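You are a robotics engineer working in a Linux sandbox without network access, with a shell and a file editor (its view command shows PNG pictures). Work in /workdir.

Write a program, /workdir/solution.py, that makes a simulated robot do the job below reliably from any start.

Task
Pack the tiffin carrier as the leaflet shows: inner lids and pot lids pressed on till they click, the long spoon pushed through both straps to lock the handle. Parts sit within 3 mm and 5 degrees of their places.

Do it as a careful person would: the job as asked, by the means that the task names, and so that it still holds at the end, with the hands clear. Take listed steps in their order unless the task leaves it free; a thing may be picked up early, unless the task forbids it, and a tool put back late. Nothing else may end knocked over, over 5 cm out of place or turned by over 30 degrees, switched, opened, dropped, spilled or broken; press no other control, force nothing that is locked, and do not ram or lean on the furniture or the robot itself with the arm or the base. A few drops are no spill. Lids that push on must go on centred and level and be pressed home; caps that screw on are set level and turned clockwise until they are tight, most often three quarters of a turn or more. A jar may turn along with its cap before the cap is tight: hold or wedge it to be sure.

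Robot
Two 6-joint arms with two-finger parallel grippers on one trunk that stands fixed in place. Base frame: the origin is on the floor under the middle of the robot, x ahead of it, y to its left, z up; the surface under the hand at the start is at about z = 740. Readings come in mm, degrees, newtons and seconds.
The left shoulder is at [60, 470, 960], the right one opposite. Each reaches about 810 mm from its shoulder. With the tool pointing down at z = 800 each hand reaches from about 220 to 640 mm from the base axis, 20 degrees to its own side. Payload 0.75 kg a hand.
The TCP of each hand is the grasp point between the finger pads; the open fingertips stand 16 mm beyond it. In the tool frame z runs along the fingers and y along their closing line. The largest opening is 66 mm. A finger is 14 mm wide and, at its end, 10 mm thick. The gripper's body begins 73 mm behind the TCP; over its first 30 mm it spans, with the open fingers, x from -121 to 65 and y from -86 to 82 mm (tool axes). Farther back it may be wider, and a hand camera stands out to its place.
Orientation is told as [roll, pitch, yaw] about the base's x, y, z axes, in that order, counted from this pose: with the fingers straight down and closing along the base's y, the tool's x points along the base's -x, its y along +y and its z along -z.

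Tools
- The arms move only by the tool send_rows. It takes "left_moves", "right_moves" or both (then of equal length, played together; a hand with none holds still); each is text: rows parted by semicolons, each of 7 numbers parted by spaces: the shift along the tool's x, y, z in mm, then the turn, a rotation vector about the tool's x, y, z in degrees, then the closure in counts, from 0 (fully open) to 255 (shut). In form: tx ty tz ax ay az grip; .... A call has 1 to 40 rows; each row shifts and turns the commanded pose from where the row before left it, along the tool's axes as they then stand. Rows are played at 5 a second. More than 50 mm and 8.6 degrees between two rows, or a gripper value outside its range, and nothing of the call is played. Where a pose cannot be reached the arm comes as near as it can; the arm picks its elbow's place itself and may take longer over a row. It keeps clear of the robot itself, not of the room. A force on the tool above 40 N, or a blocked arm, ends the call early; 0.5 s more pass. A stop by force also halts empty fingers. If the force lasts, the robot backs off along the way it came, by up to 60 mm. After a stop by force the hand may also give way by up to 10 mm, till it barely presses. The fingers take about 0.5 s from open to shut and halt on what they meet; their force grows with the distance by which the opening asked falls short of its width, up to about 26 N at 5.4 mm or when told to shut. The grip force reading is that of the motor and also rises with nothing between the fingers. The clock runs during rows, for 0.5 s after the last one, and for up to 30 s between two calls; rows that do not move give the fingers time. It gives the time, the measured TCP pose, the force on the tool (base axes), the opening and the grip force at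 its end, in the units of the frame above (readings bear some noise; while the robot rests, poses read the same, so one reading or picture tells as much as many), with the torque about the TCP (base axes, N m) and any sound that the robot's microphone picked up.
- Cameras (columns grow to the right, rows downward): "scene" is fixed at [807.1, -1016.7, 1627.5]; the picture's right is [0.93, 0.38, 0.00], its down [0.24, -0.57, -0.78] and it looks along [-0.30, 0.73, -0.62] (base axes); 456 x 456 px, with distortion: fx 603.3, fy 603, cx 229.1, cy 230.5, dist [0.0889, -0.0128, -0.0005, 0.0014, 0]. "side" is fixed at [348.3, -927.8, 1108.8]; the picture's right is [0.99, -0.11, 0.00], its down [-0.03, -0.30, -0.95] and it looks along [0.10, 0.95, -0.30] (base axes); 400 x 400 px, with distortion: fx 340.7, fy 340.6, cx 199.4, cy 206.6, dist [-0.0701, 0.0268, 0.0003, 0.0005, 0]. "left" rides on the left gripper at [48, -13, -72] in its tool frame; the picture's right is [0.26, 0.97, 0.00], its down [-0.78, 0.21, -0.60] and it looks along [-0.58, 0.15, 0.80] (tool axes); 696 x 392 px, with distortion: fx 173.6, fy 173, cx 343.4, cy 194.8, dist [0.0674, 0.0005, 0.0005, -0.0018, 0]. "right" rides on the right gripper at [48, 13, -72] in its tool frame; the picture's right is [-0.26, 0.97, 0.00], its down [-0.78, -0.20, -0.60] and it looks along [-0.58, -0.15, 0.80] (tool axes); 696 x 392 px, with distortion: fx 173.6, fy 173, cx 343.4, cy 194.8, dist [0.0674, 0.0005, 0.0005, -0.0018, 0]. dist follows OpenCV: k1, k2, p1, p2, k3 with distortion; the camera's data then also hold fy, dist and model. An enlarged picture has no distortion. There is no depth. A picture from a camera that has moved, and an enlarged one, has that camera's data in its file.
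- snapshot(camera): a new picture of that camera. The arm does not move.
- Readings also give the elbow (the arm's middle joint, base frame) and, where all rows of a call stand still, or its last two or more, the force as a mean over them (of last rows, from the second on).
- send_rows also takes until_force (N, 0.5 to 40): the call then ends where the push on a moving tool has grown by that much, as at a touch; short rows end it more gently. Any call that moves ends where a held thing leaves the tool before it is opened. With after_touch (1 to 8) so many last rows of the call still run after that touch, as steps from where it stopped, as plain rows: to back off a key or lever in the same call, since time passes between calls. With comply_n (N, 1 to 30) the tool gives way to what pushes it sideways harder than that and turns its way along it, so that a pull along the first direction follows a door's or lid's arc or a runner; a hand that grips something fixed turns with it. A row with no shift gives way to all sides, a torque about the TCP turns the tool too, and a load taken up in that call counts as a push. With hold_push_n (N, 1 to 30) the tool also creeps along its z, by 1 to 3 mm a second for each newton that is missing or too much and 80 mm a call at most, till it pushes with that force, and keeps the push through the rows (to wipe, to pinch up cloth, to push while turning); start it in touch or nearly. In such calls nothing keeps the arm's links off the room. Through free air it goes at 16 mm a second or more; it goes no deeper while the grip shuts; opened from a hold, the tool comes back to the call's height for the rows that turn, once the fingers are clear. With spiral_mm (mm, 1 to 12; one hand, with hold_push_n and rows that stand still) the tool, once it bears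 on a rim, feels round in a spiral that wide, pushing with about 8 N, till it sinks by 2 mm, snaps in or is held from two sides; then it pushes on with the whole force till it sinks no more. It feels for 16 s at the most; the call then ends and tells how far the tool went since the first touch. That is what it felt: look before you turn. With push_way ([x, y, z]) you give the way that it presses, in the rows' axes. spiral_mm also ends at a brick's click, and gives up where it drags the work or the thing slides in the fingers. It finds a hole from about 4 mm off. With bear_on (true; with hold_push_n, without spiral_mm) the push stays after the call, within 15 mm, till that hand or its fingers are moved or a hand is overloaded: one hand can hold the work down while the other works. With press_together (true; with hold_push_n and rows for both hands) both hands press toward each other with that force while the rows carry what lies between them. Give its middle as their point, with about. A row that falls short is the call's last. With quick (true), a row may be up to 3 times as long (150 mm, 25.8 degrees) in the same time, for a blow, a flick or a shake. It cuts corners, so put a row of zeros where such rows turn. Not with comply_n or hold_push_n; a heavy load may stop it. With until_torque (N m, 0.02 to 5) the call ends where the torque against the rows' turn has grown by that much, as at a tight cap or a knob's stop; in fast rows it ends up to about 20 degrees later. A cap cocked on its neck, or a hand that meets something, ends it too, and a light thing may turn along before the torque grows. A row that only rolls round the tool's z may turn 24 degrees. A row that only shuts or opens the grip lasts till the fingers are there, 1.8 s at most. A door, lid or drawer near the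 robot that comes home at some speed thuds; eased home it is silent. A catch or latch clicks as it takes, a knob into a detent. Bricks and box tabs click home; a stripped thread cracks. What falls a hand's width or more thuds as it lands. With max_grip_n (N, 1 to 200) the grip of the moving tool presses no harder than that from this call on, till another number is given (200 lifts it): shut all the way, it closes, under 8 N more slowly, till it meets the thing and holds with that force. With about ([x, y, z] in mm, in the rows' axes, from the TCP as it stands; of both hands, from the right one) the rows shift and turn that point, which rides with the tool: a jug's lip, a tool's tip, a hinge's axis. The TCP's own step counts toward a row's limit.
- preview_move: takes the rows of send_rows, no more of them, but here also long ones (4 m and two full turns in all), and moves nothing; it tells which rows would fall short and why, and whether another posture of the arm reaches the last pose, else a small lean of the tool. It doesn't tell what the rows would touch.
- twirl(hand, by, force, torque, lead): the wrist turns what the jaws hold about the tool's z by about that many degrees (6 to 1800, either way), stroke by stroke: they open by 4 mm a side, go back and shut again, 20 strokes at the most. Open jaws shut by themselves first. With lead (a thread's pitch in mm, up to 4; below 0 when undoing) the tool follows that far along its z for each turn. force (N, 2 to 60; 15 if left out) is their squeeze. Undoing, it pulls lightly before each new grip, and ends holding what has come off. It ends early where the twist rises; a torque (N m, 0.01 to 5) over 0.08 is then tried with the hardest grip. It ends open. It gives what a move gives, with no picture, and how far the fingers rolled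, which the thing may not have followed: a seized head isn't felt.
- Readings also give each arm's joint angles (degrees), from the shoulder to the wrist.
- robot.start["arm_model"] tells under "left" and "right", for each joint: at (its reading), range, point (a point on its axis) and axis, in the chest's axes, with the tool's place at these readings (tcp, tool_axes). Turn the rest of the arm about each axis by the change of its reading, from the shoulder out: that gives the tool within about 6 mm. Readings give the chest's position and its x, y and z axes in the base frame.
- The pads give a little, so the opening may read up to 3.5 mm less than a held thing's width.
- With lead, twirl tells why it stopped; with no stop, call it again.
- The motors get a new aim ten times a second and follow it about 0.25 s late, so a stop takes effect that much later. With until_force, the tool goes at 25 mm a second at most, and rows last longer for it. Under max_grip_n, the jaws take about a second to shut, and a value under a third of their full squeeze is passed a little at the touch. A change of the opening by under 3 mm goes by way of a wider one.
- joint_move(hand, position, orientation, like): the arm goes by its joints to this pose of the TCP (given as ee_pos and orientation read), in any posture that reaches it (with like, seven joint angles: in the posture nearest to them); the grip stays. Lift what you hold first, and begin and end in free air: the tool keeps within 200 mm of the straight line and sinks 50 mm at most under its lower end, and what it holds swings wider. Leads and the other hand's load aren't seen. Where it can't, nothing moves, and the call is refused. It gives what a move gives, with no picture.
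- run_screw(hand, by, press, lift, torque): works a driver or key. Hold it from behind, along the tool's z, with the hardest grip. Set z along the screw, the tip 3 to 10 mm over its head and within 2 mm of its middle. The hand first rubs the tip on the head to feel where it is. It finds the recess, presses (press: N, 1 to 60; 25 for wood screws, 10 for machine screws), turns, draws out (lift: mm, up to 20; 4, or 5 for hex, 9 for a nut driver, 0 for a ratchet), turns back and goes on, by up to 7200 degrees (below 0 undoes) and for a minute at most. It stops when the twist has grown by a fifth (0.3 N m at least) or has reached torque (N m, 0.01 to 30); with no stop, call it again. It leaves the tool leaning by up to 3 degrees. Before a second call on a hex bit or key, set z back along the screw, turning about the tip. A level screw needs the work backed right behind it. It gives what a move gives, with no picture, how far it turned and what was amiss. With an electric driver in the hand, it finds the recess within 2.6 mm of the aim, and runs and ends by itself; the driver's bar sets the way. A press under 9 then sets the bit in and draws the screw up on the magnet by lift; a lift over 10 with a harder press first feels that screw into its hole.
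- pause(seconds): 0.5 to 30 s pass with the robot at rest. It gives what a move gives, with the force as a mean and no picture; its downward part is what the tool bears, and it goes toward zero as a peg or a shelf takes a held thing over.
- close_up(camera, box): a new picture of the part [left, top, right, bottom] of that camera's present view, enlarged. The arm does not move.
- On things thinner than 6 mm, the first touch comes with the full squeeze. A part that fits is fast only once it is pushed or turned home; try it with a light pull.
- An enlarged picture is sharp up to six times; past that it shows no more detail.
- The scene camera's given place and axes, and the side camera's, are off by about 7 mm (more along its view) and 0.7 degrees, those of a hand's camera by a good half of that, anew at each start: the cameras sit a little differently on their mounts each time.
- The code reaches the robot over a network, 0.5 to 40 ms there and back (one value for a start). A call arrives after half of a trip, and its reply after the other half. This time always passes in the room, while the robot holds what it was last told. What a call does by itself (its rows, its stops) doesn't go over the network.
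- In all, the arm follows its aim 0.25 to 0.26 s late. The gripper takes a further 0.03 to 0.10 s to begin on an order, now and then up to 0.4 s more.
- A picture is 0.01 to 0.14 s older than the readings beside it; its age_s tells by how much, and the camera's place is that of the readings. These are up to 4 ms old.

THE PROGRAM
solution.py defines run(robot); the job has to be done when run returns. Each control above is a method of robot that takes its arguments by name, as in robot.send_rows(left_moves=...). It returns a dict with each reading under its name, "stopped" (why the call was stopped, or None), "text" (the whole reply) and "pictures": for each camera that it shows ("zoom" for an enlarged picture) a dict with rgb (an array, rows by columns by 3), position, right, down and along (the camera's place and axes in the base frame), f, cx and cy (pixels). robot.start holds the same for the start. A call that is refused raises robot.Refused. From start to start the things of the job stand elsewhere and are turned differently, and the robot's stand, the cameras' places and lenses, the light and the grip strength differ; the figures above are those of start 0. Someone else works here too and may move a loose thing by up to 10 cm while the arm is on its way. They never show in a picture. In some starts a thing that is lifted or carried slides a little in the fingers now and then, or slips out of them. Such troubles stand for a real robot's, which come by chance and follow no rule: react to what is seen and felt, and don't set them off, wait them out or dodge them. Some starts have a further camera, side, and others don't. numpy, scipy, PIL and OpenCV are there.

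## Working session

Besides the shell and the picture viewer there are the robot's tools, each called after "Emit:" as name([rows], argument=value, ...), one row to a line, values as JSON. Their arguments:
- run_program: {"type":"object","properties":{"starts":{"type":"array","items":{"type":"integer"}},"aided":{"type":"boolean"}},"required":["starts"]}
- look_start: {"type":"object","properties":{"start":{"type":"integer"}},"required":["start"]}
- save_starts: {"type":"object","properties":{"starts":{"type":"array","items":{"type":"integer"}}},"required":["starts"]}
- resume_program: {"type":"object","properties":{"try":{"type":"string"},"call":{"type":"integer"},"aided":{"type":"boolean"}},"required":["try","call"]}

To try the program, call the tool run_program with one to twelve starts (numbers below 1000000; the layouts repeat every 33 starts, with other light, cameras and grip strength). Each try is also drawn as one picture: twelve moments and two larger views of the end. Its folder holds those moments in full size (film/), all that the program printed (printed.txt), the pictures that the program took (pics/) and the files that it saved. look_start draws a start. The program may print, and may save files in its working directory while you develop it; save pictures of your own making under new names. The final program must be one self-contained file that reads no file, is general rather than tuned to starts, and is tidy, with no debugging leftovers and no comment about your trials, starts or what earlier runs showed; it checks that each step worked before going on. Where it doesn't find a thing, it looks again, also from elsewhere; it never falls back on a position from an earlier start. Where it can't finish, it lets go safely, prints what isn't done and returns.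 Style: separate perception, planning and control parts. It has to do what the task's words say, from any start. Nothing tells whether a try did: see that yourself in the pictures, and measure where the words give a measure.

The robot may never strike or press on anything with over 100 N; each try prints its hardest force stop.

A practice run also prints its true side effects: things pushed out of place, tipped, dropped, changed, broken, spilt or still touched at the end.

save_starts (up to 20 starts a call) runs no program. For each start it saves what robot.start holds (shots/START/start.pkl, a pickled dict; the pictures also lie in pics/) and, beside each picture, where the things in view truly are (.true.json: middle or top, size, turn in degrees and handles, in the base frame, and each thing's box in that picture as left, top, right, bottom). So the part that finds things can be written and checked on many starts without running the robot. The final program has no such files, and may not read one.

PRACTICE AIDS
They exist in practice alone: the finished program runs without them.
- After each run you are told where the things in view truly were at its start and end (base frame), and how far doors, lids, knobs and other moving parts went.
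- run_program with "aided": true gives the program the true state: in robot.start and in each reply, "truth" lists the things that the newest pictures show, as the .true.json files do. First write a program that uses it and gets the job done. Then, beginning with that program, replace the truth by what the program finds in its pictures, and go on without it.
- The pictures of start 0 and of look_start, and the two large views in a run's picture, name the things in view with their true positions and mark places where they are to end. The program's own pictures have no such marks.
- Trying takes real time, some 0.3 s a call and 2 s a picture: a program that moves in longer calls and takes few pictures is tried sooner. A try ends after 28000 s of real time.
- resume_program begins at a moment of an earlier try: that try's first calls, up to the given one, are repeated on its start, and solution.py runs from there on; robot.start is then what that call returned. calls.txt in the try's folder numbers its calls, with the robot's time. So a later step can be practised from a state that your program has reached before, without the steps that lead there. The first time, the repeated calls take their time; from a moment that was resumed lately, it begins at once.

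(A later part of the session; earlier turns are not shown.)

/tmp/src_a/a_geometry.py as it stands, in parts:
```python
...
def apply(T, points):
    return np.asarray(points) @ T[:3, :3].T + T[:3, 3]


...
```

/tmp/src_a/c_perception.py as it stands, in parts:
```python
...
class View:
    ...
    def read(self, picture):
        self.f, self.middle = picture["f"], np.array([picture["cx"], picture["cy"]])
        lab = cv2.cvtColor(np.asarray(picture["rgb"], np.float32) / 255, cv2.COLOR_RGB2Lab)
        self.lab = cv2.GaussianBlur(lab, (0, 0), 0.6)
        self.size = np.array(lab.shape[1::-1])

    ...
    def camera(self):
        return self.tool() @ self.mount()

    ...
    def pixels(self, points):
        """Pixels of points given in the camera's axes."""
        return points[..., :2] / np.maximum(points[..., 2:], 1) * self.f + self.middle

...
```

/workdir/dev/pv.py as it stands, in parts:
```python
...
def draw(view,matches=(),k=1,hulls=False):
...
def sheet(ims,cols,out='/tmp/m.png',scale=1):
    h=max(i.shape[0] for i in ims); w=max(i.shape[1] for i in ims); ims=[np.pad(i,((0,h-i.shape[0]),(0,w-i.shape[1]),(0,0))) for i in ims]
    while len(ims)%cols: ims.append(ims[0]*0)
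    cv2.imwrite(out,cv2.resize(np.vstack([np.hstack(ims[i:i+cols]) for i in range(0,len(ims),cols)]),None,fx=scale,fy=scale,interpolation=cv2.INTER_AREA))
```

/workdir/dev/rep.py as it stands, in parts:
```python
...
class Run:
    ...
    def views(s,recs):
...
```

```bash
cd /workdir; cat src/c_perception.py
```

```text
# ======================================================================================
# Perception: models' edges fitted to the hand cameras' pictures
# ======================================================================================

def camera_pose(picture):
    u, _, v = np.linalg.svd(np.transpose([picture["right"], picture["down"], picture["along"]]))
    return pose(u @ v, picture["position"])


class Unknown:
    """Some numbers to be fitted: their present values and how far off zero they may be."""

    def __init__(self, spread):
        self.spread = np.array(spread, float)
        self.error = np.zeros(len(spread))


class ArmModel(Unknown):
    """Where a hand and its camera truly are, given the motors' readings.

    The errors are those of the joints' zeros, of the arm's foot and of the camera's mount.
    The tool is reckoned between the fingertips, which lie a little beside the wrist's axis.
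    """
    BESIDE = shift(3.3, 0.7)

    def __init__(self, side, told_mount):
        super().__init__(np.r_[rad([0.7, 0.7, 0.7, 3, 3, 3]), [5, 5, 5], [4, 4, 4], rad([0.5, 0.5, 0.5])])
        self.side, self.told_mount = side, told_mount

    def tool(self, q):
        return shift(*self.error[6:9]) @ forward(self.side, q + self.error[:6]) @ self.BESIDE

    def joints(self, T):
        return inverse(self.side, within_reach(self.side, shift(*-self.error[6:9]) @ T @ inv(self.BESIDE))) - self.error[:6]

    def mount(self):
        return shift(*self.error[9:12]) @ inv(self.BESIDE) @ self.told_mount @ twist(np.r_[0, 0, 0, self.error[12:]])

    def joints_in(self, picture):
        return inverse(self.side, camera_pose(picture) @ inv(self.told_mount))


class View:
    """An undistorted picture from a hand's camera."""

    def __init__(self, picture, model, opening):
        self.model, self.opening, self.hand = model, opening, finger_hulls(round(opening))
        self.q = model.joints_in(picture)
        self.read(picture)

    def read(self, picture):
        self.f, self.middle = picture["f"], np.array([picture["cx"], picture["cy"]])
        lab = cv2.cvtColor(np.asarray(picture["rgb"], np.float32) / 255, cv2.COLOR_RGB2Lab)
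        self.lab = cv2.GaussianBlur(lab, (0, 0), 0.6)
        self.size = np.array(lab.shape[1::-1])

    def tool(self):
        return self.model.tool(self.q)

    def mount(self):
        return self.model.mount()

    def camera(self):
        return self.tool() @ self.mount()

    def limbs(self):
        """The corners of the convex parts of the arm that took the picture."""
        tool_pose, side = self.tool(), self.model.side
        knuckles = np.array([wrist_of(tool_pose), elbow_of(side, self.q), SHOULDER[side]])[:, None] + box(*[[-35, 35]] * 3)
        return [*(apply(tool_pose, hull.corners) for hull in (*self.hand, *body_hulls(side))),
                *(np.r_[a, b] for a, b in zip(knuckles[:-1], knuckles[1:]))]

    def pixels(self, points):
        """Pixels of points given in the camera's axes."""
        return points[..., :2] / np.maximum(points[..., 2:], 1) * self.f + self.middle

    def colours(self, pixels):
        return cv2.remap(self.lab, pixels.astype(np.float32), None, cv2.INTER_LINEAR, borderMode=cv2.BORDER_REPLICATE)

    def free(self):
        """A mask of the picture without the fingers."""
        mask = np.ones(self.lab.shape[:2], np.uint8)
        for hull in self.hand:
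            corners = apply(inv(self.mount()), hull.corners)
            points = np.linspace(corners[:, None], corners[None], 8).reshape(-1, 3)
            cv2.fillConvexPoly(mask, cv2.convexHull(self.pixels(points[points[:, 2] > 5]).astype(np.int32)), 0)
        return mask

    def shows(self, points, others=(), own=()):
        """Which points (camera's axes) are in the picture, and not behind the hand or a (shape, pose) body."""
        pixels = self.pixels(points)
        shown = (points[:, 2] > 15) & ((pixels > 3) & (pixels < self.size - 4)).all(1)
        blockers = [(shape.hulls, inv(T), 1.2, 6) for shape, T in others] + [(shape.hulls, inv(T), -0.8, 6) for shape, T in own]
        for hulls, from_camera, swell, short in [(self.hand, self.mount(), 1.0, 0), *blockers]:
            for hull in hulls:
                shown[shown] = ~hull.hides(from_camera[:3, 3], apply(from_camera, points[shown]), swell, short)
        return shown


class Watch(View):
    """A picture from afar of the hand that took the first of some views; their arms hide things in it.

    Its model is how far off its camera is for that hand.
    """

    def __init__(self, picture, camera, views, doubt=1.0):
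        self.model = Unknown(doubt * np.r_[5, 5, 8, rad([0.3, 0.3, 0.3])])
        self.working = views[0].tool()
        self.told_mount = inv(self.working) @ camera
        limbs = [Hull(apply(inv(self.working), corners)) for view in views for corners in view.limbs()]
        self.hand = [limb for limb in limbs if limb.distance(self.told_mount[:3, 3]) > 12]
        self.read(picture)

    def tool(self):
        return self.working

    def mount(self):
        return self.told_mount @ twist(self.model.error)

    def move(self, change):
        """Moves the camera along with what it was fitted to."""
        self.told_mount = inv(self.working) @ change @ self.working @ self.told_mount


class Target(Unknown):
    """A rigid group of (shape, pose) parts. With a parent, it rides on that target and starts in its axes."""

    def __init__(self, parts, start, spread, pivot=(0, 0, 0), parent=None):
        super().__init__(np.r_[spread[:3], rad(spread[3:])])
        self.parts, self.start, self.parent = parts, start, parent
        self.to_pivot, self.from_pivot = shift(*pivot), shift(*np.negative(pivot))
        self.seen = self.agreement = 0.0

    def pose(self):
        own = self.start @ self.to_pivot @ twist(self.error) @ self.from_pivot
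        return self.parent.pose() @ own if self.parent else own

    def in_camera(self, view):
        return inv(view.camera()) @ self.pose()

    def bodies(self, view):
        T = self.in_camera(view)
        return [(shape, T @ part) for shape, part in self.parts]

    def edges(self, view, others):
        """The edges that show past other bodies: points, tangents and outward ways in the camera's axes, and looks.

        Where an edge lies against another body it is left out.
        """
        own = self.bodies(view)
        parts = [silhouette(shape.edges, T) for shape, T in own]
        rows, owners = np.concatenate(parts), np.repeat(np.arange(len(own)), [len(part) for part in parts])
        shown = view.shows(rows[:, :3], others, own)
        for k, (shape, T) in enumerate([*own, *others]):
            for hull in shape.hulls:
                shown[shown] = (owners[shown] == k) | (np.abs(hull.distance(apply(inv(T), rows[shown, :3]))) > 2.0)
        return rows[shown]

    @property
    def support(self):
        return self.seen * self.agreement

    @property
    def found(self):
        return self.seen >= 20 and self.agreement > 0.6

    @property
    def absent(self):
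        return self.seen >= 40 and self.agreement < 0.45


class Fingers(Target):
    """The fingertips, whose place in the picture tells how the camera sits on the hand."""

    def __init__(self):
        super().__init__([], np.eye(4), np.zeros(6))

    def in_camera(self, view):
        return inv(view.mount())

    def edges(self, view, others):
        return silhouette(finger_edges(view.opening), self.in_camera(view))


def silhouette(edges, T):
    """Of a shape's edges, those that part a face seen from a face turned away, as the camera has them."""
    eye = inv(T)[:3, 3] - edges[:, :3]
    edges = edges[(edges[:, 3:6] * eye).sum(1) * (edges[:, 6:9] * eye).sum(1) < 0]
    one, other = edges[:, 3:6] @ T[:3, :3].T, edges[:, 6:9] @ T[:3, :3].T
    return np.c_[apply(T, edges[:, :3]), unit(np.cross(one, other)), unit(one + other), edges[:, 9]]


FINEST_MM, FINEST_PIXELS = 0.3, 0.5
OUTWARD_CHANGE = {DARK: [1, 0, 0], GREEN: [0, 1, 0], BLUE: [0, 0, 1]}


def edge_strengths(profiles, looks):
    """How much each place on the colour profiles looks like the edge that is sought there."""
    change = profiles[:, 8:-4] - profiles[:, 4:-8]
    strength = norm(change, axis=2)
    for look, way in OUTWARD_CHANGE.items():
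        strength[looks == look] = change[looks == look] @ way
    light = cv2.blur(profiles[..., 0], (3, 1))
    sides = light[:, :-12], light[:, 12:]
    bright = light[:, 6:-6] - 0.7 * np.maximum(*sides) - 0.3 * np.minimum(*sides)
    strength[looks == BEAD] = 1.5 * bright[looks == BEAD]
    return strength


class Match:
    """Where a target's edges may truly lie in a view, and how the unknowns would move them.

    Distances count in steps across the edge, each the finest that the picture and the models allow.
    """

    def __init__(self, view, target, others, unknowns, reach=None):
        edges = target.edges(view, others)
        across = np.cross(edges[:, 3:6], unit(edges[:, :3]))
        edges = edges[norm(across, axis=1) > 0.12]
        points, pixels = edges[:, :3], view.pixels(edges[:, :3])
        along = unit(view.pixels(points + 0.1 * edges[:, 3:6]) - pixels)
        normal = along[:, ::-1] * [-1, 1]
        normal *= np.sign((normal * (view.pixels(points + 0.1 * edges[:, 6:9]) - pixels)).sum(1, keepdims=True))
        gradient = np.c_[normal, -(normal * points[:, :2]).sum(1) / points[:, 2]] * view.f / points[:, 2:]
        step = np.maximum(FINEST_PIXELS, FINEST_MM * norm(gradient, axis=1))[:, None]
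        self.rates = self.differentiate(view, target, unknowns, points, gradient / step)
        self.target, self.view, self.pixels, self.count = target, view, pixels, len(points)
        if reach is None:
            spread = np.concatenate([unknown.spread for unknown in unknowns])
            reach = min(2.5 * norm(self.rates * spread, axis=1).max(initial=0) + 4, 90)
        offsets = np.arange(-int(reach) - 7, int(reach) + 8)
        self.offsets, self.strengths = np.zeros((2, self.count, 6))
        if self.count:
            lines = pixels[:, None] + offsets[:, None] * (step * normal)[:, None]
            profiles = sum(view.colours(lines + k * (step * along)[:, None]) for k in (-2.5, 0, 2.5)) / 3
            self.pick_peaks(edge_strengths(profiles, edges[:, 9]), offsets[7:-7])

    @staticmethod
    def differentiate(view, target, unknowns, points, gradient):
        back = inv(target.in_camera(view))
        columns = []
        for unknown in unknowns:
            for k, spread in enumerate(unknown.spread):
                if unknown in (target, target.parent, view.model):
                    unknown.error[k] += 1e-5
                    moved = apply(target.in_camera(view) @ back, points)
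                    unknown.error[k] -= 1e-5
                    columns.append(((moved - points) * gradient).sum(1) / 1e-5)
                else:
                    columns.append(np.zeros(len(points)))
        return np.transpose(columns)

    def pick_peaks(self, strength, offsets):
        before, here, after = strength[:, :-2], strength[:, 1:-1], strength[:, 2:]
        peaks = np.where((here > before) & (here >= after), np.maximum(here - 1.5, 0), 0)
        exact = offsets + 0.5 * (after - before) / np.maximum(2 * here - before - after, 1e-3)
        best = np.argsort(-peaks, axis=1)[:, :6]
        peaks = np.take_along_axis(peaks, best, 1)
        self.offsets, self.strengths = np.take_along_axis(exact, best, 1) * (peaks > 0), peaks / (peaks + 5)


def stack(matches):
    return [np.concatenate([getattr(m, name) for m in matches]) for name in ("rates", "offsets", "strengths")]


def scatter_search(rates, offsets, strengths, spread):
    """The change of the unknowns that lays most edges on peaks, by ever finer random trials."""
    random = np.random.default_rng(0)
    keep = random.permutation(len(rates))[:160]
    rates, offsets, strengths = (a[keep].astype(np.float32) for a in (rates * spread, offsets, strengths))
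    stiffness = rates.T.astype(float) @ rates / len(rates)
    trials = 1.2 * random.normal(size=(1500, len(spread)))
    for width in np.geomspace(max(np.sqrt(np.trace(stiffness)) / 4, 1.5), 1.2, 4):
        misses = (trials.astype(np.float32) @ rates.T)[..., None] - offsets
        score = (strengths / (1 + (misses / width)**2)).max(2).mean(1) - 0.004 * (trials**2).sum(1)
        best = trials[np.argsort(-score)[:25]]
        jitter = np.linalg.cholesky(inv(8 * stiffness / width**2 + 3 * np.eye(len(spread))))
        trials = np.r_[best, np.repeat(best, 16, axis=0) + random.normal(size=(400, len(spread))) @ jitter.T]
    return best[0] * spread


def pull_to_peaks(rates, offsets, strengths, spread, error, widths):
    """The change of the unknowns that draws the edges onto the peaks near them, and its covariance."""
    rates, change = rates * spread, np.zeros(len(spread))
    for width in widths:
        misses = offsets - (rates @ change)[:, None]
        pulls = strengths**2 * np.exp(-0.5 * (misses / width)**2)
        pulls /= (pulls.sum(1, keepdims=True) + 0.08) * max(width, 3.0)**2
        stiffness = rates.T @ (rates * pulls.sum(1)[:, None]) + np.eye(len(spread))
        change += np.linalg.solve(stiffness, rates.T @ (pulls * misses).sum(1) - change - error / (spread + 1e-9))
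    return change * spread, inv(stiffness) * np.outer(spread, spread)


def fit(views, targets, others=(), unknowns=None, widths=(3, 2, 1.5), search=True):
    """Fits the targets (or other unknowns) to the views; `others` are targets that only hide things.

    Each target is told how many edge points were `seen` and what share of them found `agreement`.
    """
    unknowns = unknowns or targets

    def match(chosen, free, reach):
        matches = []
        for view in views:
            bodies = [(owner, body) for owner in [*targets, *others] for body in owner.bodies(view)]
            matches += [Match(view, target, [body for owner, body in bodies if owner is not target], free, reach)
                        for target in chosen]
        return matches

    for unknown in unknowns if search else ():
        rates, offsets, strengths = stack(match([unknown] if unknown in targets else targets, [unknown], None))
        if len(rates) > 8:
            unknown.error += scatter_search(rates, offsets, strengths, unknown.spread)
    for width in widths:
        matches = match(targets, unknowns, 2.5 * width + 3)
        spread, error = (np.concatenate([getattr(u, name) for u in unknowns]) for name in ("spread", "error"))
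        change, covariance = pull_to_peaks(*stack(matches), spread, error, [width] * 6)
        ends = np.cumsum([len(unknown.spread) for unknown in unknowns])[:-1]
        for unknown, part, doubt in zip(unknowns, np.split(change, ends), np.split(np.sqrt(np.diag(covariance)), ends)):
            unknown.error, unknown.doubt = unknown.error + part, doubt
    for target in targets:
        rates, offsets, strengths = stack([m for m in matches if m.target is target])
        near = np.abs(offsets - (rates @ change)[:, None]) < 2.0
        target.seen, target.agreement = len(rates), (near & (strengths > 0.25)).any(1).sum() / max(len(rates), 1)
    return matches
```

```bash
cd /workdir; cat /tmp/d1.py; ls runs | tr '\n' ' '; echo; for f in runs/02[3-9]_start*/log.txt runs/030_start*/log.txt; do awk -v f=$f '/== pick/{p=$0} /MISHAP/{ if ($0 !~ /no hand can/) {split(p,a,"== pick "); print substr(f,6,12), "|", substr(a[2],1,34), "|", substr(prev,1,60), "|", substr($0,1,110)} } !/!!/{prev=$0}' $f; done | sed 's/  */ /g' | cut -c1-230
```

```text
import re,glob,sys
for f in sorted(glob.glob('runs/02[3678]_start*/log.txt')):
    L=open(f).read().split('\n'); last=''; name=''; seen=False
    for i,l in enumerate(L):
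        m=re.search(r'== pick (.*?) (left|right) rating',l)
        if m: name=m[1]; seen=False
        if 'MISHAP' in l and not seen and not re.search('not where it was|has been moved',l):
            seen=True; prev=[x for x in L[max(0,i-6):i] if re.search('grasp:|lifted|route|align|bear|glide|inspect|put down',x)]
            print(f.split('/')[1],name,'|',re.sub(r' +',' ',l)[:75],'| after:',re.sub(r' +',' ',prev[-1])[:50] if prev else '')
        if 'SET BACK' in l: print(f.split('/')[1],name,'SET BACK')
003_start8 004_start0 005_start0 005_start23 006_start0 006_start17 006_start6 007_start0 008_start0 008_start6 009_start0 010_start0 011_start0 011_start17 011_start6 012_start0 013_start0 014_start0 015_start0 016_start0 017_start0 017_start1 017_start10 017_start12 017_start16 017_start19 017_start22 017_start23 017_start26 017_start27 017_start31 017_start5 018_start0 018_start18 019_start0 019_start18 020_start0 020_start18 020_start3 020_start4 021_start0 021_start18 021_start3 021_start4 022_start0 022_start18 022_start3 022_start4 023_start0 023_start10 023_start16 023_start18 023_start3 023_start4 024_start10 024_start3 025_start0 025_start10 025_start16 025_start4 026_start11 026_start12 026_start19 026_start2 026_start22 026_start23 026_start27 026_start28 026_start30 026_start31 026_start7 026_start9 027_start19 027_start2 027_start23 027_start28 027_start30 027_start31 028_start1 028_start11 028_start13 028_start14 028_start15 028_start17 028_start20 028_start21 028_start30 028_start5 028_start6 028_start8 029_start1 030_start34 030_start36 030_start48 030_start51 030_start52 030_start56 030_start57 030_start58 030_start59 030_start61 030_start62 030_start65 
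023_start0/l | spoon right rating 32 tilt 8 headi | [620 863] grasp: seen-survey (-2.1 1.4 -1.4) tool err (-0 | [620 863] MISHAP the spoon is not in the fingers 
023_start10/ | rasam tier left rating 28 tilt 31 | [172 258] lifted hand(1.5 -1.9 -1.3)(-1.0 0.2 0.7) lean 1 | [173 261] MISHAP stopped in row 10 (left hand): the held thing left the tool; the commanded pose is now the
023_start10/ | rasam tier left rating 27 tilt 31 | [223 361] lag 28 (-34.8 48.9 66.0 11.2 38.4 -28.0) (0.3 | [224 362] MISHAP stopped in row 8 (left hand): the held thing left the tool; the commanded pose is now the 
023_start10/ | carrier lid right rating 20 tilt 5 | [556 820] lifted hand(-0.5 1.1 0.2)(0.0 -0.0 1.1) lean 0. | [557 828] MISHAP stopped in row 33 (right hand): the held thing left the tool; the commanded pose is now th
023_start10/ | carrier lid right rating 20 tilt 5 | [666 1040] dal tier(464.6 -29.4 803.5) rice tier(464.7 - | [666 1040] MISHAP the carrier lid was not found 2848/69 7081/71 5546/69
023_start10/ | carrier lid right rating 20 tilt 5 | [774 1280] dal tier(464.4 -29.8 803.6) rice tier(464.6 - | [774 1280] MISHAP the carrier lid was not found 2842/71 7108/71 5586/71
023_start10/ | carrier lid right rating 20 tilt 5 | [882 1523] dal tier(464.2 -29.8 803.7) rice tier(464.4 - | [882 1523] MISHAP the carrier lid was not found 2836/71 7106/71 5565/71
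023_start16/ | cashew pot right rating 23 tilt 2 | [272 400] lifted hand(5.0 -4.2 -1.6)(-2.4 -5.5 4.1) lean | [273 404] MISHAP stopped in row 16 (right hand): the held thing left the tool; the commanded pose is now th
023_start16/ | cashew pot right rating 23 tilt 2 | [382 625] rasam tier(412.4 20.4 852.8) dal tier(413.9 21 | [382 625] MISHAP the cashew pot was not found 2232/67 5367/68 4161/69
023_start16/ | cashew pot right rating 23 tilt 2 | [490 860] rasam tier(412.6 20.5 852.9) dal tier(414.2 21 | [490 860] MISHAP the cashew pot was not found 2196/68 5362/69 4171/69
023_start16/ | cashew pot right rating 23 tilt 2 | [598 1088] rasam tier(412.4 20.4 852.8) dal tier(413.8 2 | [598 1088] MISHAP the cashew pot was not found 2219/68 5369/68 4197/67
023_start16/ | cashew pot right rating 23 tilt 2 | [706 1307] rasam tier(412.4 20.4 852.8) dal tier(413.8 2 | [706 1307] MISHAP the cashew pot was not found 2216/67 5356/69 4179/69
023_start16/ | cashew pot right rating 23 tilt 2 | [814 1542] rasam tier(412.3 20.3 852.8) dal tier(413.8 2 | [814 1542] MISHAP the cashew pot was not found 2229/70 5359/69 4188/69
023_start18/ | handle right rating 28 tilt 30 hea | [568 759] bear 0 (1.4 0.9 9.8) F (1.2 -0.2 10.0) | [568 759] MISHAP the handle doesn't go in 
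023_start4/l | handle left rating 25 tilt 42 head | [657 932] bear 0 (2.7 0.0 8.6) F (0.0 0.4 6.9) | [657 932] MISHAP the handle doesn't go in 
023_start4/l | handle left rating 25 tilt 42 head | [658 935] put down at (474.4 -87.5 747.0) | [658 935] MISHAP there is no clear way for the left hand 
023_start4/l | handle left rating 25 tilt 42 head | [658 935] put down at (474.4 -87.5 747.0) | [658 935] MISHAP there is no clear way for the left hand 
023_start4/l | handle left rating 25 tilt 42 head | [658 935] put down at (474.4 -87.5 747.0) | [658 935] MISHAP there is no clear way for the left hand 
023_start4/l | handle left rating 25 tilt 42 head | [658 935] put down at (474.4 -87.5 747.0) | [658 935] MISHAP there is no clear way for the left hand 
023_start4/l | handle left rating 25 tilt 42 head | [658 935] put down at (474.4 -87.5 747.0) | [658 935] MISHAP there is no clear way for the left hand 
025_start0/l | handle right rating 27 tilt 36 hea | [611 852] == pick handle right rating 27 tilt 36 heading -79 | [616 868] MISHAP something has been moved 
025_start10/ | pot lid right rating 19 tilt 30 he | [404 541] route 41 high 22 | [405 545] MISHAP stopped in row 11 (right hand): the held thing left the tool; the commanded pose is now th
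025_start16/ | carrier lid left rating 25 tilt 30 | [510 741] route 69 high 66 | [513 759] MISHAP the carrier is not where it was 166/90 FAIL92/39
026_start11/ | spoon right rating 26 tilt 39 head | [746 1075] glide (-2.8 1.2 -0.8) | [750 1075] MISHAP the carrier is not where it was WFAIL11 WFAIL6 FAIL575/19
026_start11/ | spoon right rating 22 tilt 41 head | [867 1227] glide (0.1 0.8 0.0) | [873 1230] MISHAP the spoon does not show on the carrier W2 W5 667/71 FAIL395/60 =FAIL395/60
026_start11/ | spoon right rating 20 tilt 43 head | [960 1386] grasp: seen-survey (2.3 1.5 -2.2) tool err (-1 | [960 1386] MISHAP the spoon is not in the fingers 
026_start11/ | spoon right rating 20 tilt 40 head | [999 1452] == pick spoon right rating 20 tilt 40 heading 91> | [1007 1467] MISHAP the spoon does not show on the carrier 2886/66 484/69 W1 W3 671/67 FAIL235/47 =FAIL235/4
026_start11/ | spoon right rating 20 tilt 40 head | [1117 1700] rasam tier(421.4 168.0 854.4) dal tier(420.7 | [1117 1700] MISHAP the spoon was not found 3072/67 7094/66 5755/67
026_start12/ | handle right rating 27 tilt 36 hea | [651 945] bear 0 (-0.2 0.0 5.1) F (0.4 0.4 0.9) | [657 947] MISHAP the handle does not show on the carrier W1 W1 100/99 FAIL672/55 =FAIL672/55
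026_start19/ | rasam tier left rating 30 tilt 16 | [162 241] == pick rasam tier left rating 30 tilt 16 heading | [167 260] MISHAP something has been moved 
026_start19/ | handle left rating 30 tilt 32 head | [927 1349] bear 0 (0.9 0.7 4.3) F (0.3 -0.5 4.3) | [933 1352] MISHAP the handle does not show on the carrier W4 W2 96/94 FAIL728/50 =FAIL728/50
026_start2/l | spoon right rating 26 tilt 40 head | [710 915] glide (0.4 1.1 0.6) | [716 918] MISHAP the spoon does not show on the carrier W2 W6 586/79 FAIL370/56 =FAIL370/56
026_start23/ | carrier lid right rating 31 tilt 3 | [647 893] == pick carrier lid right rating 31 tilt 30 headin | [657 914] MISHAP the carrier lid does not show on the carrier FAIL276/59 W11 W7 FAIL73/49 FAIL266/53 =FAIL2
026_start27/ | handle left rating 29 tilt 33 head | [694 1063] bear 0 (0.6 -1.7 3.4) F (1.3 -0.4 7.5) | [700 1066] MISHAP the handle does not show on the carrier W1 WFAIL5 69/92 FAIL514/52 =FAIL514/52
026_start28/ | empty tier left rating 29 tilt 30 | [250 364] grasp: seen-survey (0.6 0.9 4.0) tool err (-0.3 | [252 367] MISHAP the empty tier is not in the fingers 
026_start28/ | pot lid left rating 23 tilt 22 hea | [673 1048] == pick pot lid left rating 23 tilt 22 heading -5 | [680 1065] MISHAP the pot lid is not where it was 31/100 66/100 FAIL129/51
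026_start28/ | spoon right rating 28 tilt 30 head | [892 1382] route 43 high 21 | [893 1387] MISHAP stopped in row 16 (right hand): the held thing left the tool; the commanded pose is now t
026_start7/l | spice pot right rating 13 tilt 23 | [455 836] grasp: seen-survey (-2.5 0.5 1.4) tool err (-1. | [457 839] MISHAP the spice pot is not in the fingers 
028_start1/l | rice tier right rating 1 tilt 39 h | [52 120] route 47 high 30 | [53 125] MISHAP stopped in row 5 (right hand): the arm was blocked; the commanded pose is now the measured 
028_start1/l | dal tier left rating 20 tilt 32 he | [199 364] align (-36.5 0.7 14.6) ERR(-1.6 0.0 1.6) hand(2 | [200 368] MISHAP stopped in row 5 (left hand): the held thing left the tool; the commanded pose is now the 
028_start1/l | dal tier left rating 20 tilt 32 he | [307 599] frame(472.9 132.4 750.2) rice tier(472.8 133.1 | [307 599] MISHAP the dal tier was not found 2574/60 5373/60 4252/61
028_start1/l | dal tier left rating 20 tilt 32 he | [409 838] frame(473.0 132.3 749.9) rice tier(472.8 132.9 | [409 838] MISHAP the dal tier was not found 2567/60 5381/60 4255/61
028_start1/l | dal tier left rating 20 tilt 32 he | [511 1095] frame(473.1 132.3 749.9) rice tier(472.9 132. | [511 1095] MISHAP the dal tier was not found FAIL2560/59 5364/60 4261/61
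028_start1/l | dal tier left rating 20 tilt 32 he | [613 1339] frame(472.9 132.4 750.3) rice tier(472.7 133. | [613 1339] MISHAP the dal tier was not found 2580/60 5376/61 4252/63
028_start1/l | dal tier left rating 20 tilt 32 he | [715 1596] frame(473.1 132.2 750.0) rice tier(472.9 132. | [715 1596] MISHAP the dal tier was not found 2597/60 5396/61 4257/62
028_start1/l | dal tier left rating 20 tilt 32 he | [817 1852] frame(473.0 132.1 749.6) rice tier(472.8 132. | [817 1852] MISHAP the dal tier was not found 2593/60 5390/60 4251/61
028_start11/ | rasam tier left rating 29 tilt 14 | [187 282] grasp: seen-survey (-0.3 0.3 1.7) tool err (-1. | [189 285] MISHAP the rasam tier is not in the fingers 
028_start11/ | rasam tier left rating 29 tilt 14 | [189 285] MISHAP the rasam tier is not in the fingers | [190 286] MISHAP stopped in row 1 (left hand): the held thing left the tool; the commanded pose is now the 
028_start11/ | cashew pot left rating 27 tilt 22 | [383 567] == pick cashew pot left rating 27 tilt 22 heading | [388 588] MISHAP something has been moved 57/85
028_start21/ | rasam tier left rating 27 tilt 22 | [177 269] grasp: seen-survey (-0.8 0.4 1.7) tool err (-0. | [179 272] MISHAP the rasam tier is not in the fingers 
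028_start21/ | rasam tier left rating 27 tilt 22 | [179 272] MISHAP the rasam tier is not in the fingers | [180 273] MISHAP stopped in row 1 (left hand): the held thing left the tool; the commanded pose is now the 
028_start30/ | pot lid right rating 25 tilt 30 he | [480 642] == pick pot lid right rating 25 tilt 30 heading 60 | [489 661] MISHAP the pot lid is not where it was 54/100 FAIL120/45
028_start5/l | dal tier left rating 20 tilt 33 he | [76 142] == pick dal tier left rating 20 tilt 33 heading 9>3 | [85 163] MISHAP the dal tier is not where it was 143/87 FAIL255/53
028_start5/l | dal tier left rating 20 tilt 33 he | [190 388] rice tier(464.0 63.4 755.3) frame(464.0 64.1 7 | [190 388] MISHAP the dal tier was not found 2738/72 5291/74 3907/75
028_start5/l | dal tier left rating 20 tilt 33 he | [292 619] rice tier(464.0 63.4 755.2) frame(464.0 64.1 7 | [292 619] MISHAP the dal tier was not found 2752/73 5322/74 3917/75
028_start5/l | dal tier left rating 20 tilt 33 he | [394 852] rice tier(463.8 63.5 755.3) frame(463.8 64.2 7 | [394 852] MISHAP the dal tier was not found 2735/70 5295/72 3911/76
028_start5/l | dal tier left rating 20 tilt 33 he | [496 1089] rice tier(464.0 63.3 755.1) frame(464.0 64.0 | [496 1089] MISHAP the dal tier was not found 2791/74 5350/75 3904/75
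028_start5/l | dal tier left rating 20 tilt 33 he | [598 1327] rice tier(464.0 63.5 755.3) frame(464.0 64.2 | [598 1327] MISHAP the dal tier was not found 2761/72 5316/74 3906/76
028_start5/l | dal tier left rating 20 tilt 33 he | [700 1570] rice tier(463.7 63.4 755.4) frame(463.7 64.1 | [700 1570] MISHAP the dal tier was not found 2758/71 5315/74 3913/75
028_start5/l | dal tier left rating 20 tilt 33 he | [802 1820] rice tier(464.0 63.5 755.2) frame(464.0 64.2 | [802 1820] MISHAP the dal tier was not found 2732/73 5297/74 3931/74
028_start8/l | rice tier right rating 29 tilt 1 h | [50 117] lag 22 (28.9 41.5 74.9 4.2 64.5 -35.2) (0.1 -2 | [51 119] MISHAP the rice tier is not in the fingers 
028_start8/l | rice tier right rating 29 tilt 1 h | [51 119] MISHAP the rice tier is not in the fingers | [52 120] MISHAP stopped in row 1 (right hand): the held thing left the tool; the commanded pose is now the 
028_start8/l | rice tier right rating 29 tilt 7 h | [89 182] == pick rice tier right rating 29 tilt 7 heading 60 | [94 215] MISHAP the rice tier is not where it was 1534/82 147/95 FAIL282/58
028_start8/l | dal tier left rating 21 tilt 40 he | [194 386] lag 28 (-34.1 50.9 66.2 -37.1 37.3 63.1) (-0. | [195 388] MISHAP the dal tier is not in the fingers 
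028_start8/l | dal tier left rating 21 tilt 40 he | [195 388] MISHAP the dal tier is not in the fingers | [196 389] MISHAP stopped in row 1 (left hand): the held thing left the tool; the commanded pose is now the 
030_start34/ | cashew pot right rating 31 tilt 8 | [404 561] route 34 high 0 | [408 568] MISHAP stopped in row 2 (right hand): the held thing left the tool; the commanded pose is now the
030_start36/ | handle right rating 27 tilt 36 hea | [837 1023] == pick handle right rating 27 tilt 36 heading -7 | [846 1043] MISHAP the handle is not where it was FAIL277/46 FAIL495/16
030_start51/ | spice pot right rating 23 tilt 23 | [359 485] grasp: seen-survey (-1.5 0.3 1.2) tool err (-1. | [361 487] MISHAP the spice pot is not in the fingers 
030_start51/ | spice pot right rating 23 tilt 23 | [361 487] MISHAP the spice pot is not in the fingers | [362 488] MISHAP stopped in row 1 (right hand): the held thing left the tool; the commanded pose is now the
030_start56/ | spice pot right rating 12 tilt 30 | [495 640] grasp: seen-survey (-0.3 0.0 1.2) tool err (4.1 | [495 640] MISHAP the spice pot is not in the fingers 
030_start57/ | rice tier right rating 28 tilt 7 h | [50 115] lag 24 (36.8 47.6 63.5 5.4 64.2 -34.2) (-0.0 - | [51 117] MISHAP stopped in row 5 (right hand): the held thing left the tool; the commanded pose is now the 
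030_start57/ | spoon right rating 22 tilt 50 head | [955 1188] align* (-0.9 -33.4 1.5) ERR(-0.7 -2.4 3.5) han | [959 1191] MISHAP stopped in row 2 (right hand): the held thing left the tool; the commanded pose is now th
030_start58/ | inner lid left rating 24 tilt 8 he | [217 301] == pick inner lid left rating 24 tilt 8 heading -4 | [224 316] MISHAP the inner lid is not where it was 65/100 FAIL114/57
030_start59/ | rasam tier left rating 29 tilt 14 | [199 287] align* (-46.8 -0.9 13.1) ERR(-0.0 0.5 1.1) hand | [200 294] MISHAP stopped in row 5 (left hand): the held thing left the tool; the commanded pose is now the 
030_start59/ | cashew pot left rating 26 tilt 15 | [432 622] grasp: seen-survey (1.2 0.2 2.0) tool err (-0.2 | [434 624] MISHAP stopped in row 2 (left hand): the held thing left the tool; the commanded pose is now the 
```

```bash
cd /workdir; cat /tmp/t4.py; cat dev/rep.py; cat dev/ed.py; grep -n "survey missing" runs/030_start57/log.txt | cut -c1-60; cat /tmp/s1.py
```

```text
exec(open('/workdir/dev/rep.py').read())
for s,nn in eval(sys.argv[1]):
    r=Run(s)
    for n,e in r.stock:
        if n==nn or nn is None:
            t=table_of(e); step=[x for x in leaflet() if x.name==e['step']][0]; views=r.views(e['views']); t0=time.time()
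            miss=t.take_stock(views,step); print(s,n,step.name,'missing',miss,'%.0fs'%(time.time()-t0))
            th=called(t.things,step.name) or thing_for(step,t.things)
            if th:
                print('  ',th.name,th.place,deg(lean_of(th.pose)),th.packed,{(x['name'],tuple(x['centre'])) for v in views for x in v.truth or [] if NAME.get(x['name'],x['name']) in(th.name,th.kind)})
                t0=time.time(); tr=transfer_for(step,th,t.things,t.board,[]); p=tr.plan; print('   plan',p.side,p.rating,tr.spot is not None,p.side and deg(lean_of(p.pick@DOWN)),'%.0fs'%(time.time()-t0))
# replay of logged fits
exec(open('/workdir/dev/pv.py').read())
import pickle,glob,re
class Run:
    def __init__(s,name):
        s.name=name; s.d='/workdir/runs/'+name; s.ev=pickle.load(open(s.d+'/events.pkl','rb'))
        s.files=sorted(glob.glob(s.d+'/pics/*zoom.png'),key=lambda f:int(re.findall(r'(\d+)_zoom',f)[0]))
        s.pics={e['index']:e for k,n,e in s.ev if k=='pic'}
        for kind in('follow','round','stock','noway'): setattr(s,kind,[(n,e) for k,n,e in s.ev if k==kind])
    def views(s,recs):
        out=[]; models={}; idle=[]
        for d in recs:
            p=dict(s.pics[d['index']]); p['rgb']=cv2.imread(s.files[d['index']-1])[...,::-1]
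            if 'camera' in d:
                if 'idle' in d: idle=s.views(d['idle'])
                elif p['cam']!='scene': idle=s.views([dict([x for x in s.stock[0][1]['views'] if s.pics[x['index']]['cam']==p['cam']][0],index=d['index'],opening=28)])
                v=Watch(p,d['camera'],[own,*idle])
            else:
                m=models.setdefault(p['cam'],ArmModel(p['cam'],d['told'])); m.error=d['error'].copy(); own=v=View(p,m,d['opening'])
            v.index=d['index']; v.truth=p['truth']; v.cam=p['cam']; out.append(v)
        return out
    def case(s,e):
        return s.views(e['views']),[(SHAPES[k],p) for k,p in e['parts']],[Target([(SHAPES[k],p) for k,p in ps],T,np.zeros(6)) for ps,T in e['others']]
def table_of(e,key='before'):
    t=Table(e['board']); t.things=[Thing(n,k,T.copy(),p,c) for n,k,T,p,c in e[key]]; return t
def shown(views,t,others):
    return [Match(v,t,[b for o in others for b in o.bodies(v)],[t],6) for v in views]
def drawn(views,table,which=lambda t:True):
    ms=[m for th in table.things if which(th) for m in shown(views,single(th.shape,th.pose,np.zeros(6)),table.blockers(th))]
    return [draw(v,ms) for v in views]

def all_round(t,views,watches,th,spread,pivot,step=None,guesses=()):
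    j=Job.__new__(Job); j.table=t; j.watch=lambda v,x:watches; j.steps=[s for s in leaflet() if s.name==step] or leaflet()
    return t.see(views,th,spread,pivot,j.sight_carrier(views,th,True),guesses)
def sub(f,a,b,n=1):
    f={'a':'a_geometry','b':'b_things','c':'c_perception','d':'d_finding','e':'e_planning','f':'f_control','g':'g_job'}.get(f,f)
    f='/workdir/src/%s.py'%f if '/' not in f else '/workdir/'+f
    s=open(f).read(); assert a in s,(f,a); open(f,'w').write(s.replace(a,b,n))
def between(f,a,b,new):
    """replace from the start of a up to (not including) b"""
    f={'a':'a_geometry','b':'b_things','c':'c_perception','d':'d_finding','e':'e_planning','f':'f_control','g':'g_job'}.get(f,f)
    f='/workdir/src/%s.py'%f if '/' not in f else '/workdir/'+f
    s=open(f).read(); i=s.index(a); j=s.index(b,i+1) if b else len(s); open(f,'w').write(s[:i]+new+s[j:])
1:[37 65] survey missing [] board (463.6 20.3) l(-0.2 0.0 0.
9:[90 180] survey missing [] board (463.6 20.3) l(-0.2 0.0 0
261:[998 1256] survey missing [] board (463.6 20.3) l(-0.2 0
264:[1066 1413] survey missing [] board (463.6 20.3) l(-0.2 
267:[1100 1493] survey missing [] board (463.6 20.3) l(-0.2 
270:[1134 1572] survey missing [] board (463.6 20.3) l(-0.2 
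273:[1168 1651] survey missing [] board (463.6 20.3) l(-0.2 
276:[1236 1803] survey missing [] board (463.6 20.3) l(-0.2 
exec(open('/workdir/dev/rep.py').read())
r=Run(sys.argv[1]); a,b=int(sys.argv[2]),int(sys.argv[3]); ims=[]
for k,n,e in r.ev:
    if k=='pic' and a<=n<=b:
        sp=[x for x in e['truth'] or [] if x['name']=='long spoon']; fr=[x for x in e['truth'] or [] if x['name']=='carrier frame']
        print(n,e['cam'],'f%.0f'%e['f'],sp and (sp[0]['centre'],sp[0].get('tilt'),sp[0]['yaw']),fr and fr[0]['centre'])
        if e['cam']==sys.argv[4] and n in eval(sys.argv[5]):
            im=cv2.imread(r.files[e['index']-1]); cv2.putText(im,str(n),(5,20),0,.7,(0,255,255),2); ims.append(im)
sheet(ims,2)
```

```bash
cd /workdir; sed -n 1,135p src/a_geometry.py
```

```text
"""Pack the tiffin carrier in the order that its leaflet shows.

The file has five parts: geometry, the models of the things, perception (poses from the hand
cameras), planning (grasps and clear paths), and control (the arms and the job itself).
Lengths are in mm and angles in radians unless a name says degrees; poses are 4 x 4 matrices.
"""
import itertools
from contextlib import suppress
from dataclasses import dataclass, field, replace
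from functools import lru_cache

import cv2
import numpy as np
from numpy import degrees as deg, radians as rad
from numpy.linalg import inv, norm
from scipy import fft
from scipy.spatial import ConvexHull, cKDTree
from scipy.spatial.transform import Rotation


# ======================================================================================
# Geometry and arm kinematics
# ======================================================================================

def pose(rotation=np.eye(3), place=(0, 0, 0)):
    T = np.eye(4)
    T[:3, :3], T[:3, 3] = rotation, place
    return T


def shift(x=0.0, y=0.0, z=0.0):
    return pose(place=(x, y, z))


def turn(axis, angle):
    """Turn(s) about the axis 'x', 'y' or 'z'; the angle may be an array."""
    i, j = {"x": (1, 2), "y": (2, 0), "z": (0, 1)}[axis]
    T = np.tile(np.eye(4), np.shape(angle) + (1, 1))
    T[..., i, i] = T[..., j, j] = np.cos(angle)
    T[..., j, i] = np.sin(angle)
    T[..., i, j] = -np.sin(angle)
    return T


def twist(step):
    """The pose of a shift step[:3] with a rotation vector step[3:]."""
    return pose(cv2.Rodrigues(np.array(step[3:], float))[0], step[:3])


def untwist(T):
    return np.r_[T[:3, 3], Rotation.from_matrix(T[:3, :3]).as_rotvec()]


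def apply(T, points):
    return np.asarray(points) @ T[:3, :3].T + T[:3, 3]


def unit(v):
    return v / (norm(v, axis=-1, keepdims=True) + 1e-12)


def wrap(angle):
    return (angle + np.pi) % (2 * np.pi) - np.pi


def yaw_of(T):
    return np.arctan2(T[1, 0], T[0, 0])


def lean_of(T):
    """The angle between a pose's z and the vertical."""
    return np.arccos(np.clip(T[2, 2], -1, 1))


def upright(T):
    return shift(*T[:3, 3]) @ turn("z", yaw_of(T))


def at(T, place):
    """The pose T with its origin put at another place."""
    return pose(T[:3, :3], place)


def levelled(T, like):
    """The pose T turned the shortest way till its z runs along that of another pose."""
    axis = np.cross(T[:3, 2], like[:3, 2])
    return at(twist(np.r_[0, 0, 0, unit(axis) * np.arctan2(norm(axis), T[:3, 2] @ like[:3, 2])]) @ T, T[:3, 3])


def followed(T, was, now):
    """The pose T, shifted along with a thing and turned about the vertical as that is."""
    return at(turn("z", yaw_of(now) - yaw_of(was)) @ T, (now @ inv(was) @ T)[:3, 3])


def settled(T, seat):
    """The pose T come to rest in a seat's plane."""
    return at(levelled(T, seat), apply(seat, apply(inv(seat), T[:3, 3]) * [1, 1, 0]))


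UP = np.array([0.0, 0.0, 1.0])
DOWN = np.diag([-1.0, 1.0, -1.0, 1.0])
SHOULDER = {"left": np.array([60.0, 470.0, 960.0]), "right": np.array([60.0, -470.0, 960.0])}
UPPER_ARM, UPPER_ARM_BEND, FOREARM, HAND = np.hypot(300, 60), np.arctan2(60, 300), 300.0, 200.0
FINGERTIP = 16.0


def tool(heading, tilt, lean=0.0):
    """A tool pointing down, tilted ahead about its closing line and leaned sideways."""
    return turn("z", heading) @ turn("x", lean) @ turn("y", -tilt) @ DOWN


def elbow_of(side, q):
    q = np.asarray(q)
    upper = turn("z", q[..., 0]) @ turn("y", q[..., 1] + UPPER_ARM_BEND)
    return SHOULDER[side] + UPPER_ARM * upper[..., :3, 2]


def forward(side, q):
    """Tool pose(s) of joint angles."""
    q = np.asarray(q)
    forearm = turn("z", q[..., 0]) @ turn("y", q[..., 1] + q[..., 2])
    T = forearm @ turn("z", q[..., 3]) @ turn("y", q[..., 4]) @ turn("z", q[..., 5])
    T[..., :3, 3] = elbow_of(side, q) + FOREARM * forearm[..., :3, 2] + HAND * T[..., :3, 2]
    return T


def wrist_of(T):
    return T[..., :3, 3] - HAND * T[..., :3, 2]


def inverse(side, T):
    """Joint angles (elbow up) of tool pose(s); the arm stretches towards what is too far."""
    w = wrist_of(T) - SHOULDER[side]
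    d = norm(w, axis=-1)
    raised = np.arccos(np.clip((UPPER_ARM**2 + d**2 - FOREARM**2) / (2 * UPPER_ARM * d), -1, 1))
```

```bash
cd /workdir; export OMP_NUM_THREADS=1; cat dev/pv.py | head -40; python3 /tmp/s1.py 030_start57 990 998 right "[990,991,992,993,994,995,996,997]" | head -30
```

```text
import sys,time; sys.path.insert(0,'/workdir/dev')
from data import *
from scipy.optimize import least_squares
exec(''.join(open('/workdir/'+f).read() for f in ['src/a_geometry.py','src/b_things.py','src/c_perception.py','src/d_finding.py','src/e_planning.py','src/f_control.py','src/g_job.py','dev/truthworld.py']))
np.set_printoptions(precision=1,suppress=True,linewidth=200)
def toolpose(r,h): return pose(Rotation.from_euler('xyz',r[h+'_orientation'],degrees=True).as_matrix()@DOWN[:3,:3],r[h+'_ee_pos'])
def survey(run):
    log,pics=load(run); st=log[0][2]
    def told(h):
        m0=inv(toolpose(st,h))@camera_pose(st['pictures'][h])
        return m0@twist(np.median([untwist(inv(m0)@inv(toolpose(p['read'],h))@camera_pose(p)) for p in pics if p['cam']==h],0))
    models={h:ArmModel(h,told(h)) for h in('left','right')}
    V={h:[View(p,models[h],p['read'][h+'_grip_width']) for p in pics if p['cam']==h and 'dist' not in p][:11] for h in models}
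    truth={(t['name'],tuple(t['centre'])):t for p in pics+[st] for t in p['truth'] or []}
    return models,V,list(truth.values())
def draw(view,matches=(),k=1,hulls=False):
    im=(255*cv2.cvtColor(view.lab,cv2.COLOR_Lab2BGR).clip(0,1)**.8).astype(np.uint8); im=cv2.resize(im,None,fx=k,fy=k,interpolation=cv2.INTER_CUBIC)
    for m in matches:
        if m.view is view:
            ok=((np.abs(m.offsets)<2)&(m.strengths>.25)).any(1)
            for p,o in zip(m.pixels,ok): cv2.circle(im,tuple((((p+.5)*k-.5)*16).astype(int)),12,(0,255,0) if o else (0,0,255),-1,cv2.LINE_AA,4)
    if hulls:
        for h in finger_hulls(round(view.opening)):
            c=np.concatenate([np.linspace(a,b,12) for a in h.corners for b in h.corners]); C=apply(inv(view.model.mount()),c); C=C[C[:,2]>5]
            cv2.polylines(im,[cv2.convexHull((view.pixels(C)*k).astype(np.int32))],True,(0,255,255),1)
    return im
def sheet(ims,cols,out='/tmp/m.png',scale=1):
    h=max(i.shape[0] for i in ims); w=max(i.shape[1] for i in ims); ims=[np.pad(i,((0,h-i.shape[0]),(0,w-i.shape[1]),(0,0))) for i in ims]
    while len(ims)%cols: ims.append(ims[0]*0)
    cv2.imwrite(out,cv2.resize(np.vstack([np.hstack(ims[i:i+cols]) for i in range(0,len(ims),cols)]),None,fx=scale,fy=scale,interpolation=cv2.INTER_AREA))
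991 right f185 ([411.0, -90.0, 954.0], 62, -91.0) [416.0, 17.0, 875.0]
993 right f185 ([411.0, -90.0, 954.0], 62, -91.0) [416.0, 17.0, 875.0]
995 right f185 ([411.0, -90.0, 954.0], 62, -91.0) [416.0, 17.0, 875.0]
997 right f185 ([411.0, -90.0, 954.0], 62, -91.0) [416.0, 17.0, 875.0]
```

```bash
cd /workdir; export OMP_NUM_THREADS=1; cat > /tmp/h1.py <<'E'
exec(open('/workdir/dev/rep.py').read())
r=Run('030_start57'); n,e=[x for x in r.stock if x[0]==998][0]; views=r.views(e['views'])
P=np.array([411,-90,954.]); ims=[]
for v in views:
    c=apply(inv(v.camera()),P); px=v.pixels(c)
    if c[2]>0 and (px>0).all() and (px<v.size).all():
        im=draw(v,k=4); h=int(4*v.f*130/c[2]); x,y=(px*4).astype(int); im=np.pad(im,((h,h),(h,h),(0,0)))[y:y+2*h,x:x+2*h]
        im=cv2.resize(im,(400,400)); cv2.putText(im,'%s %d'%(v.cam,norm(c)),(5,20),0,.7,(0,255,255),2); ims.append(im)
sheet(ims,4)
E
python3 /tmp/h1.py
```

```text
(no output)
```

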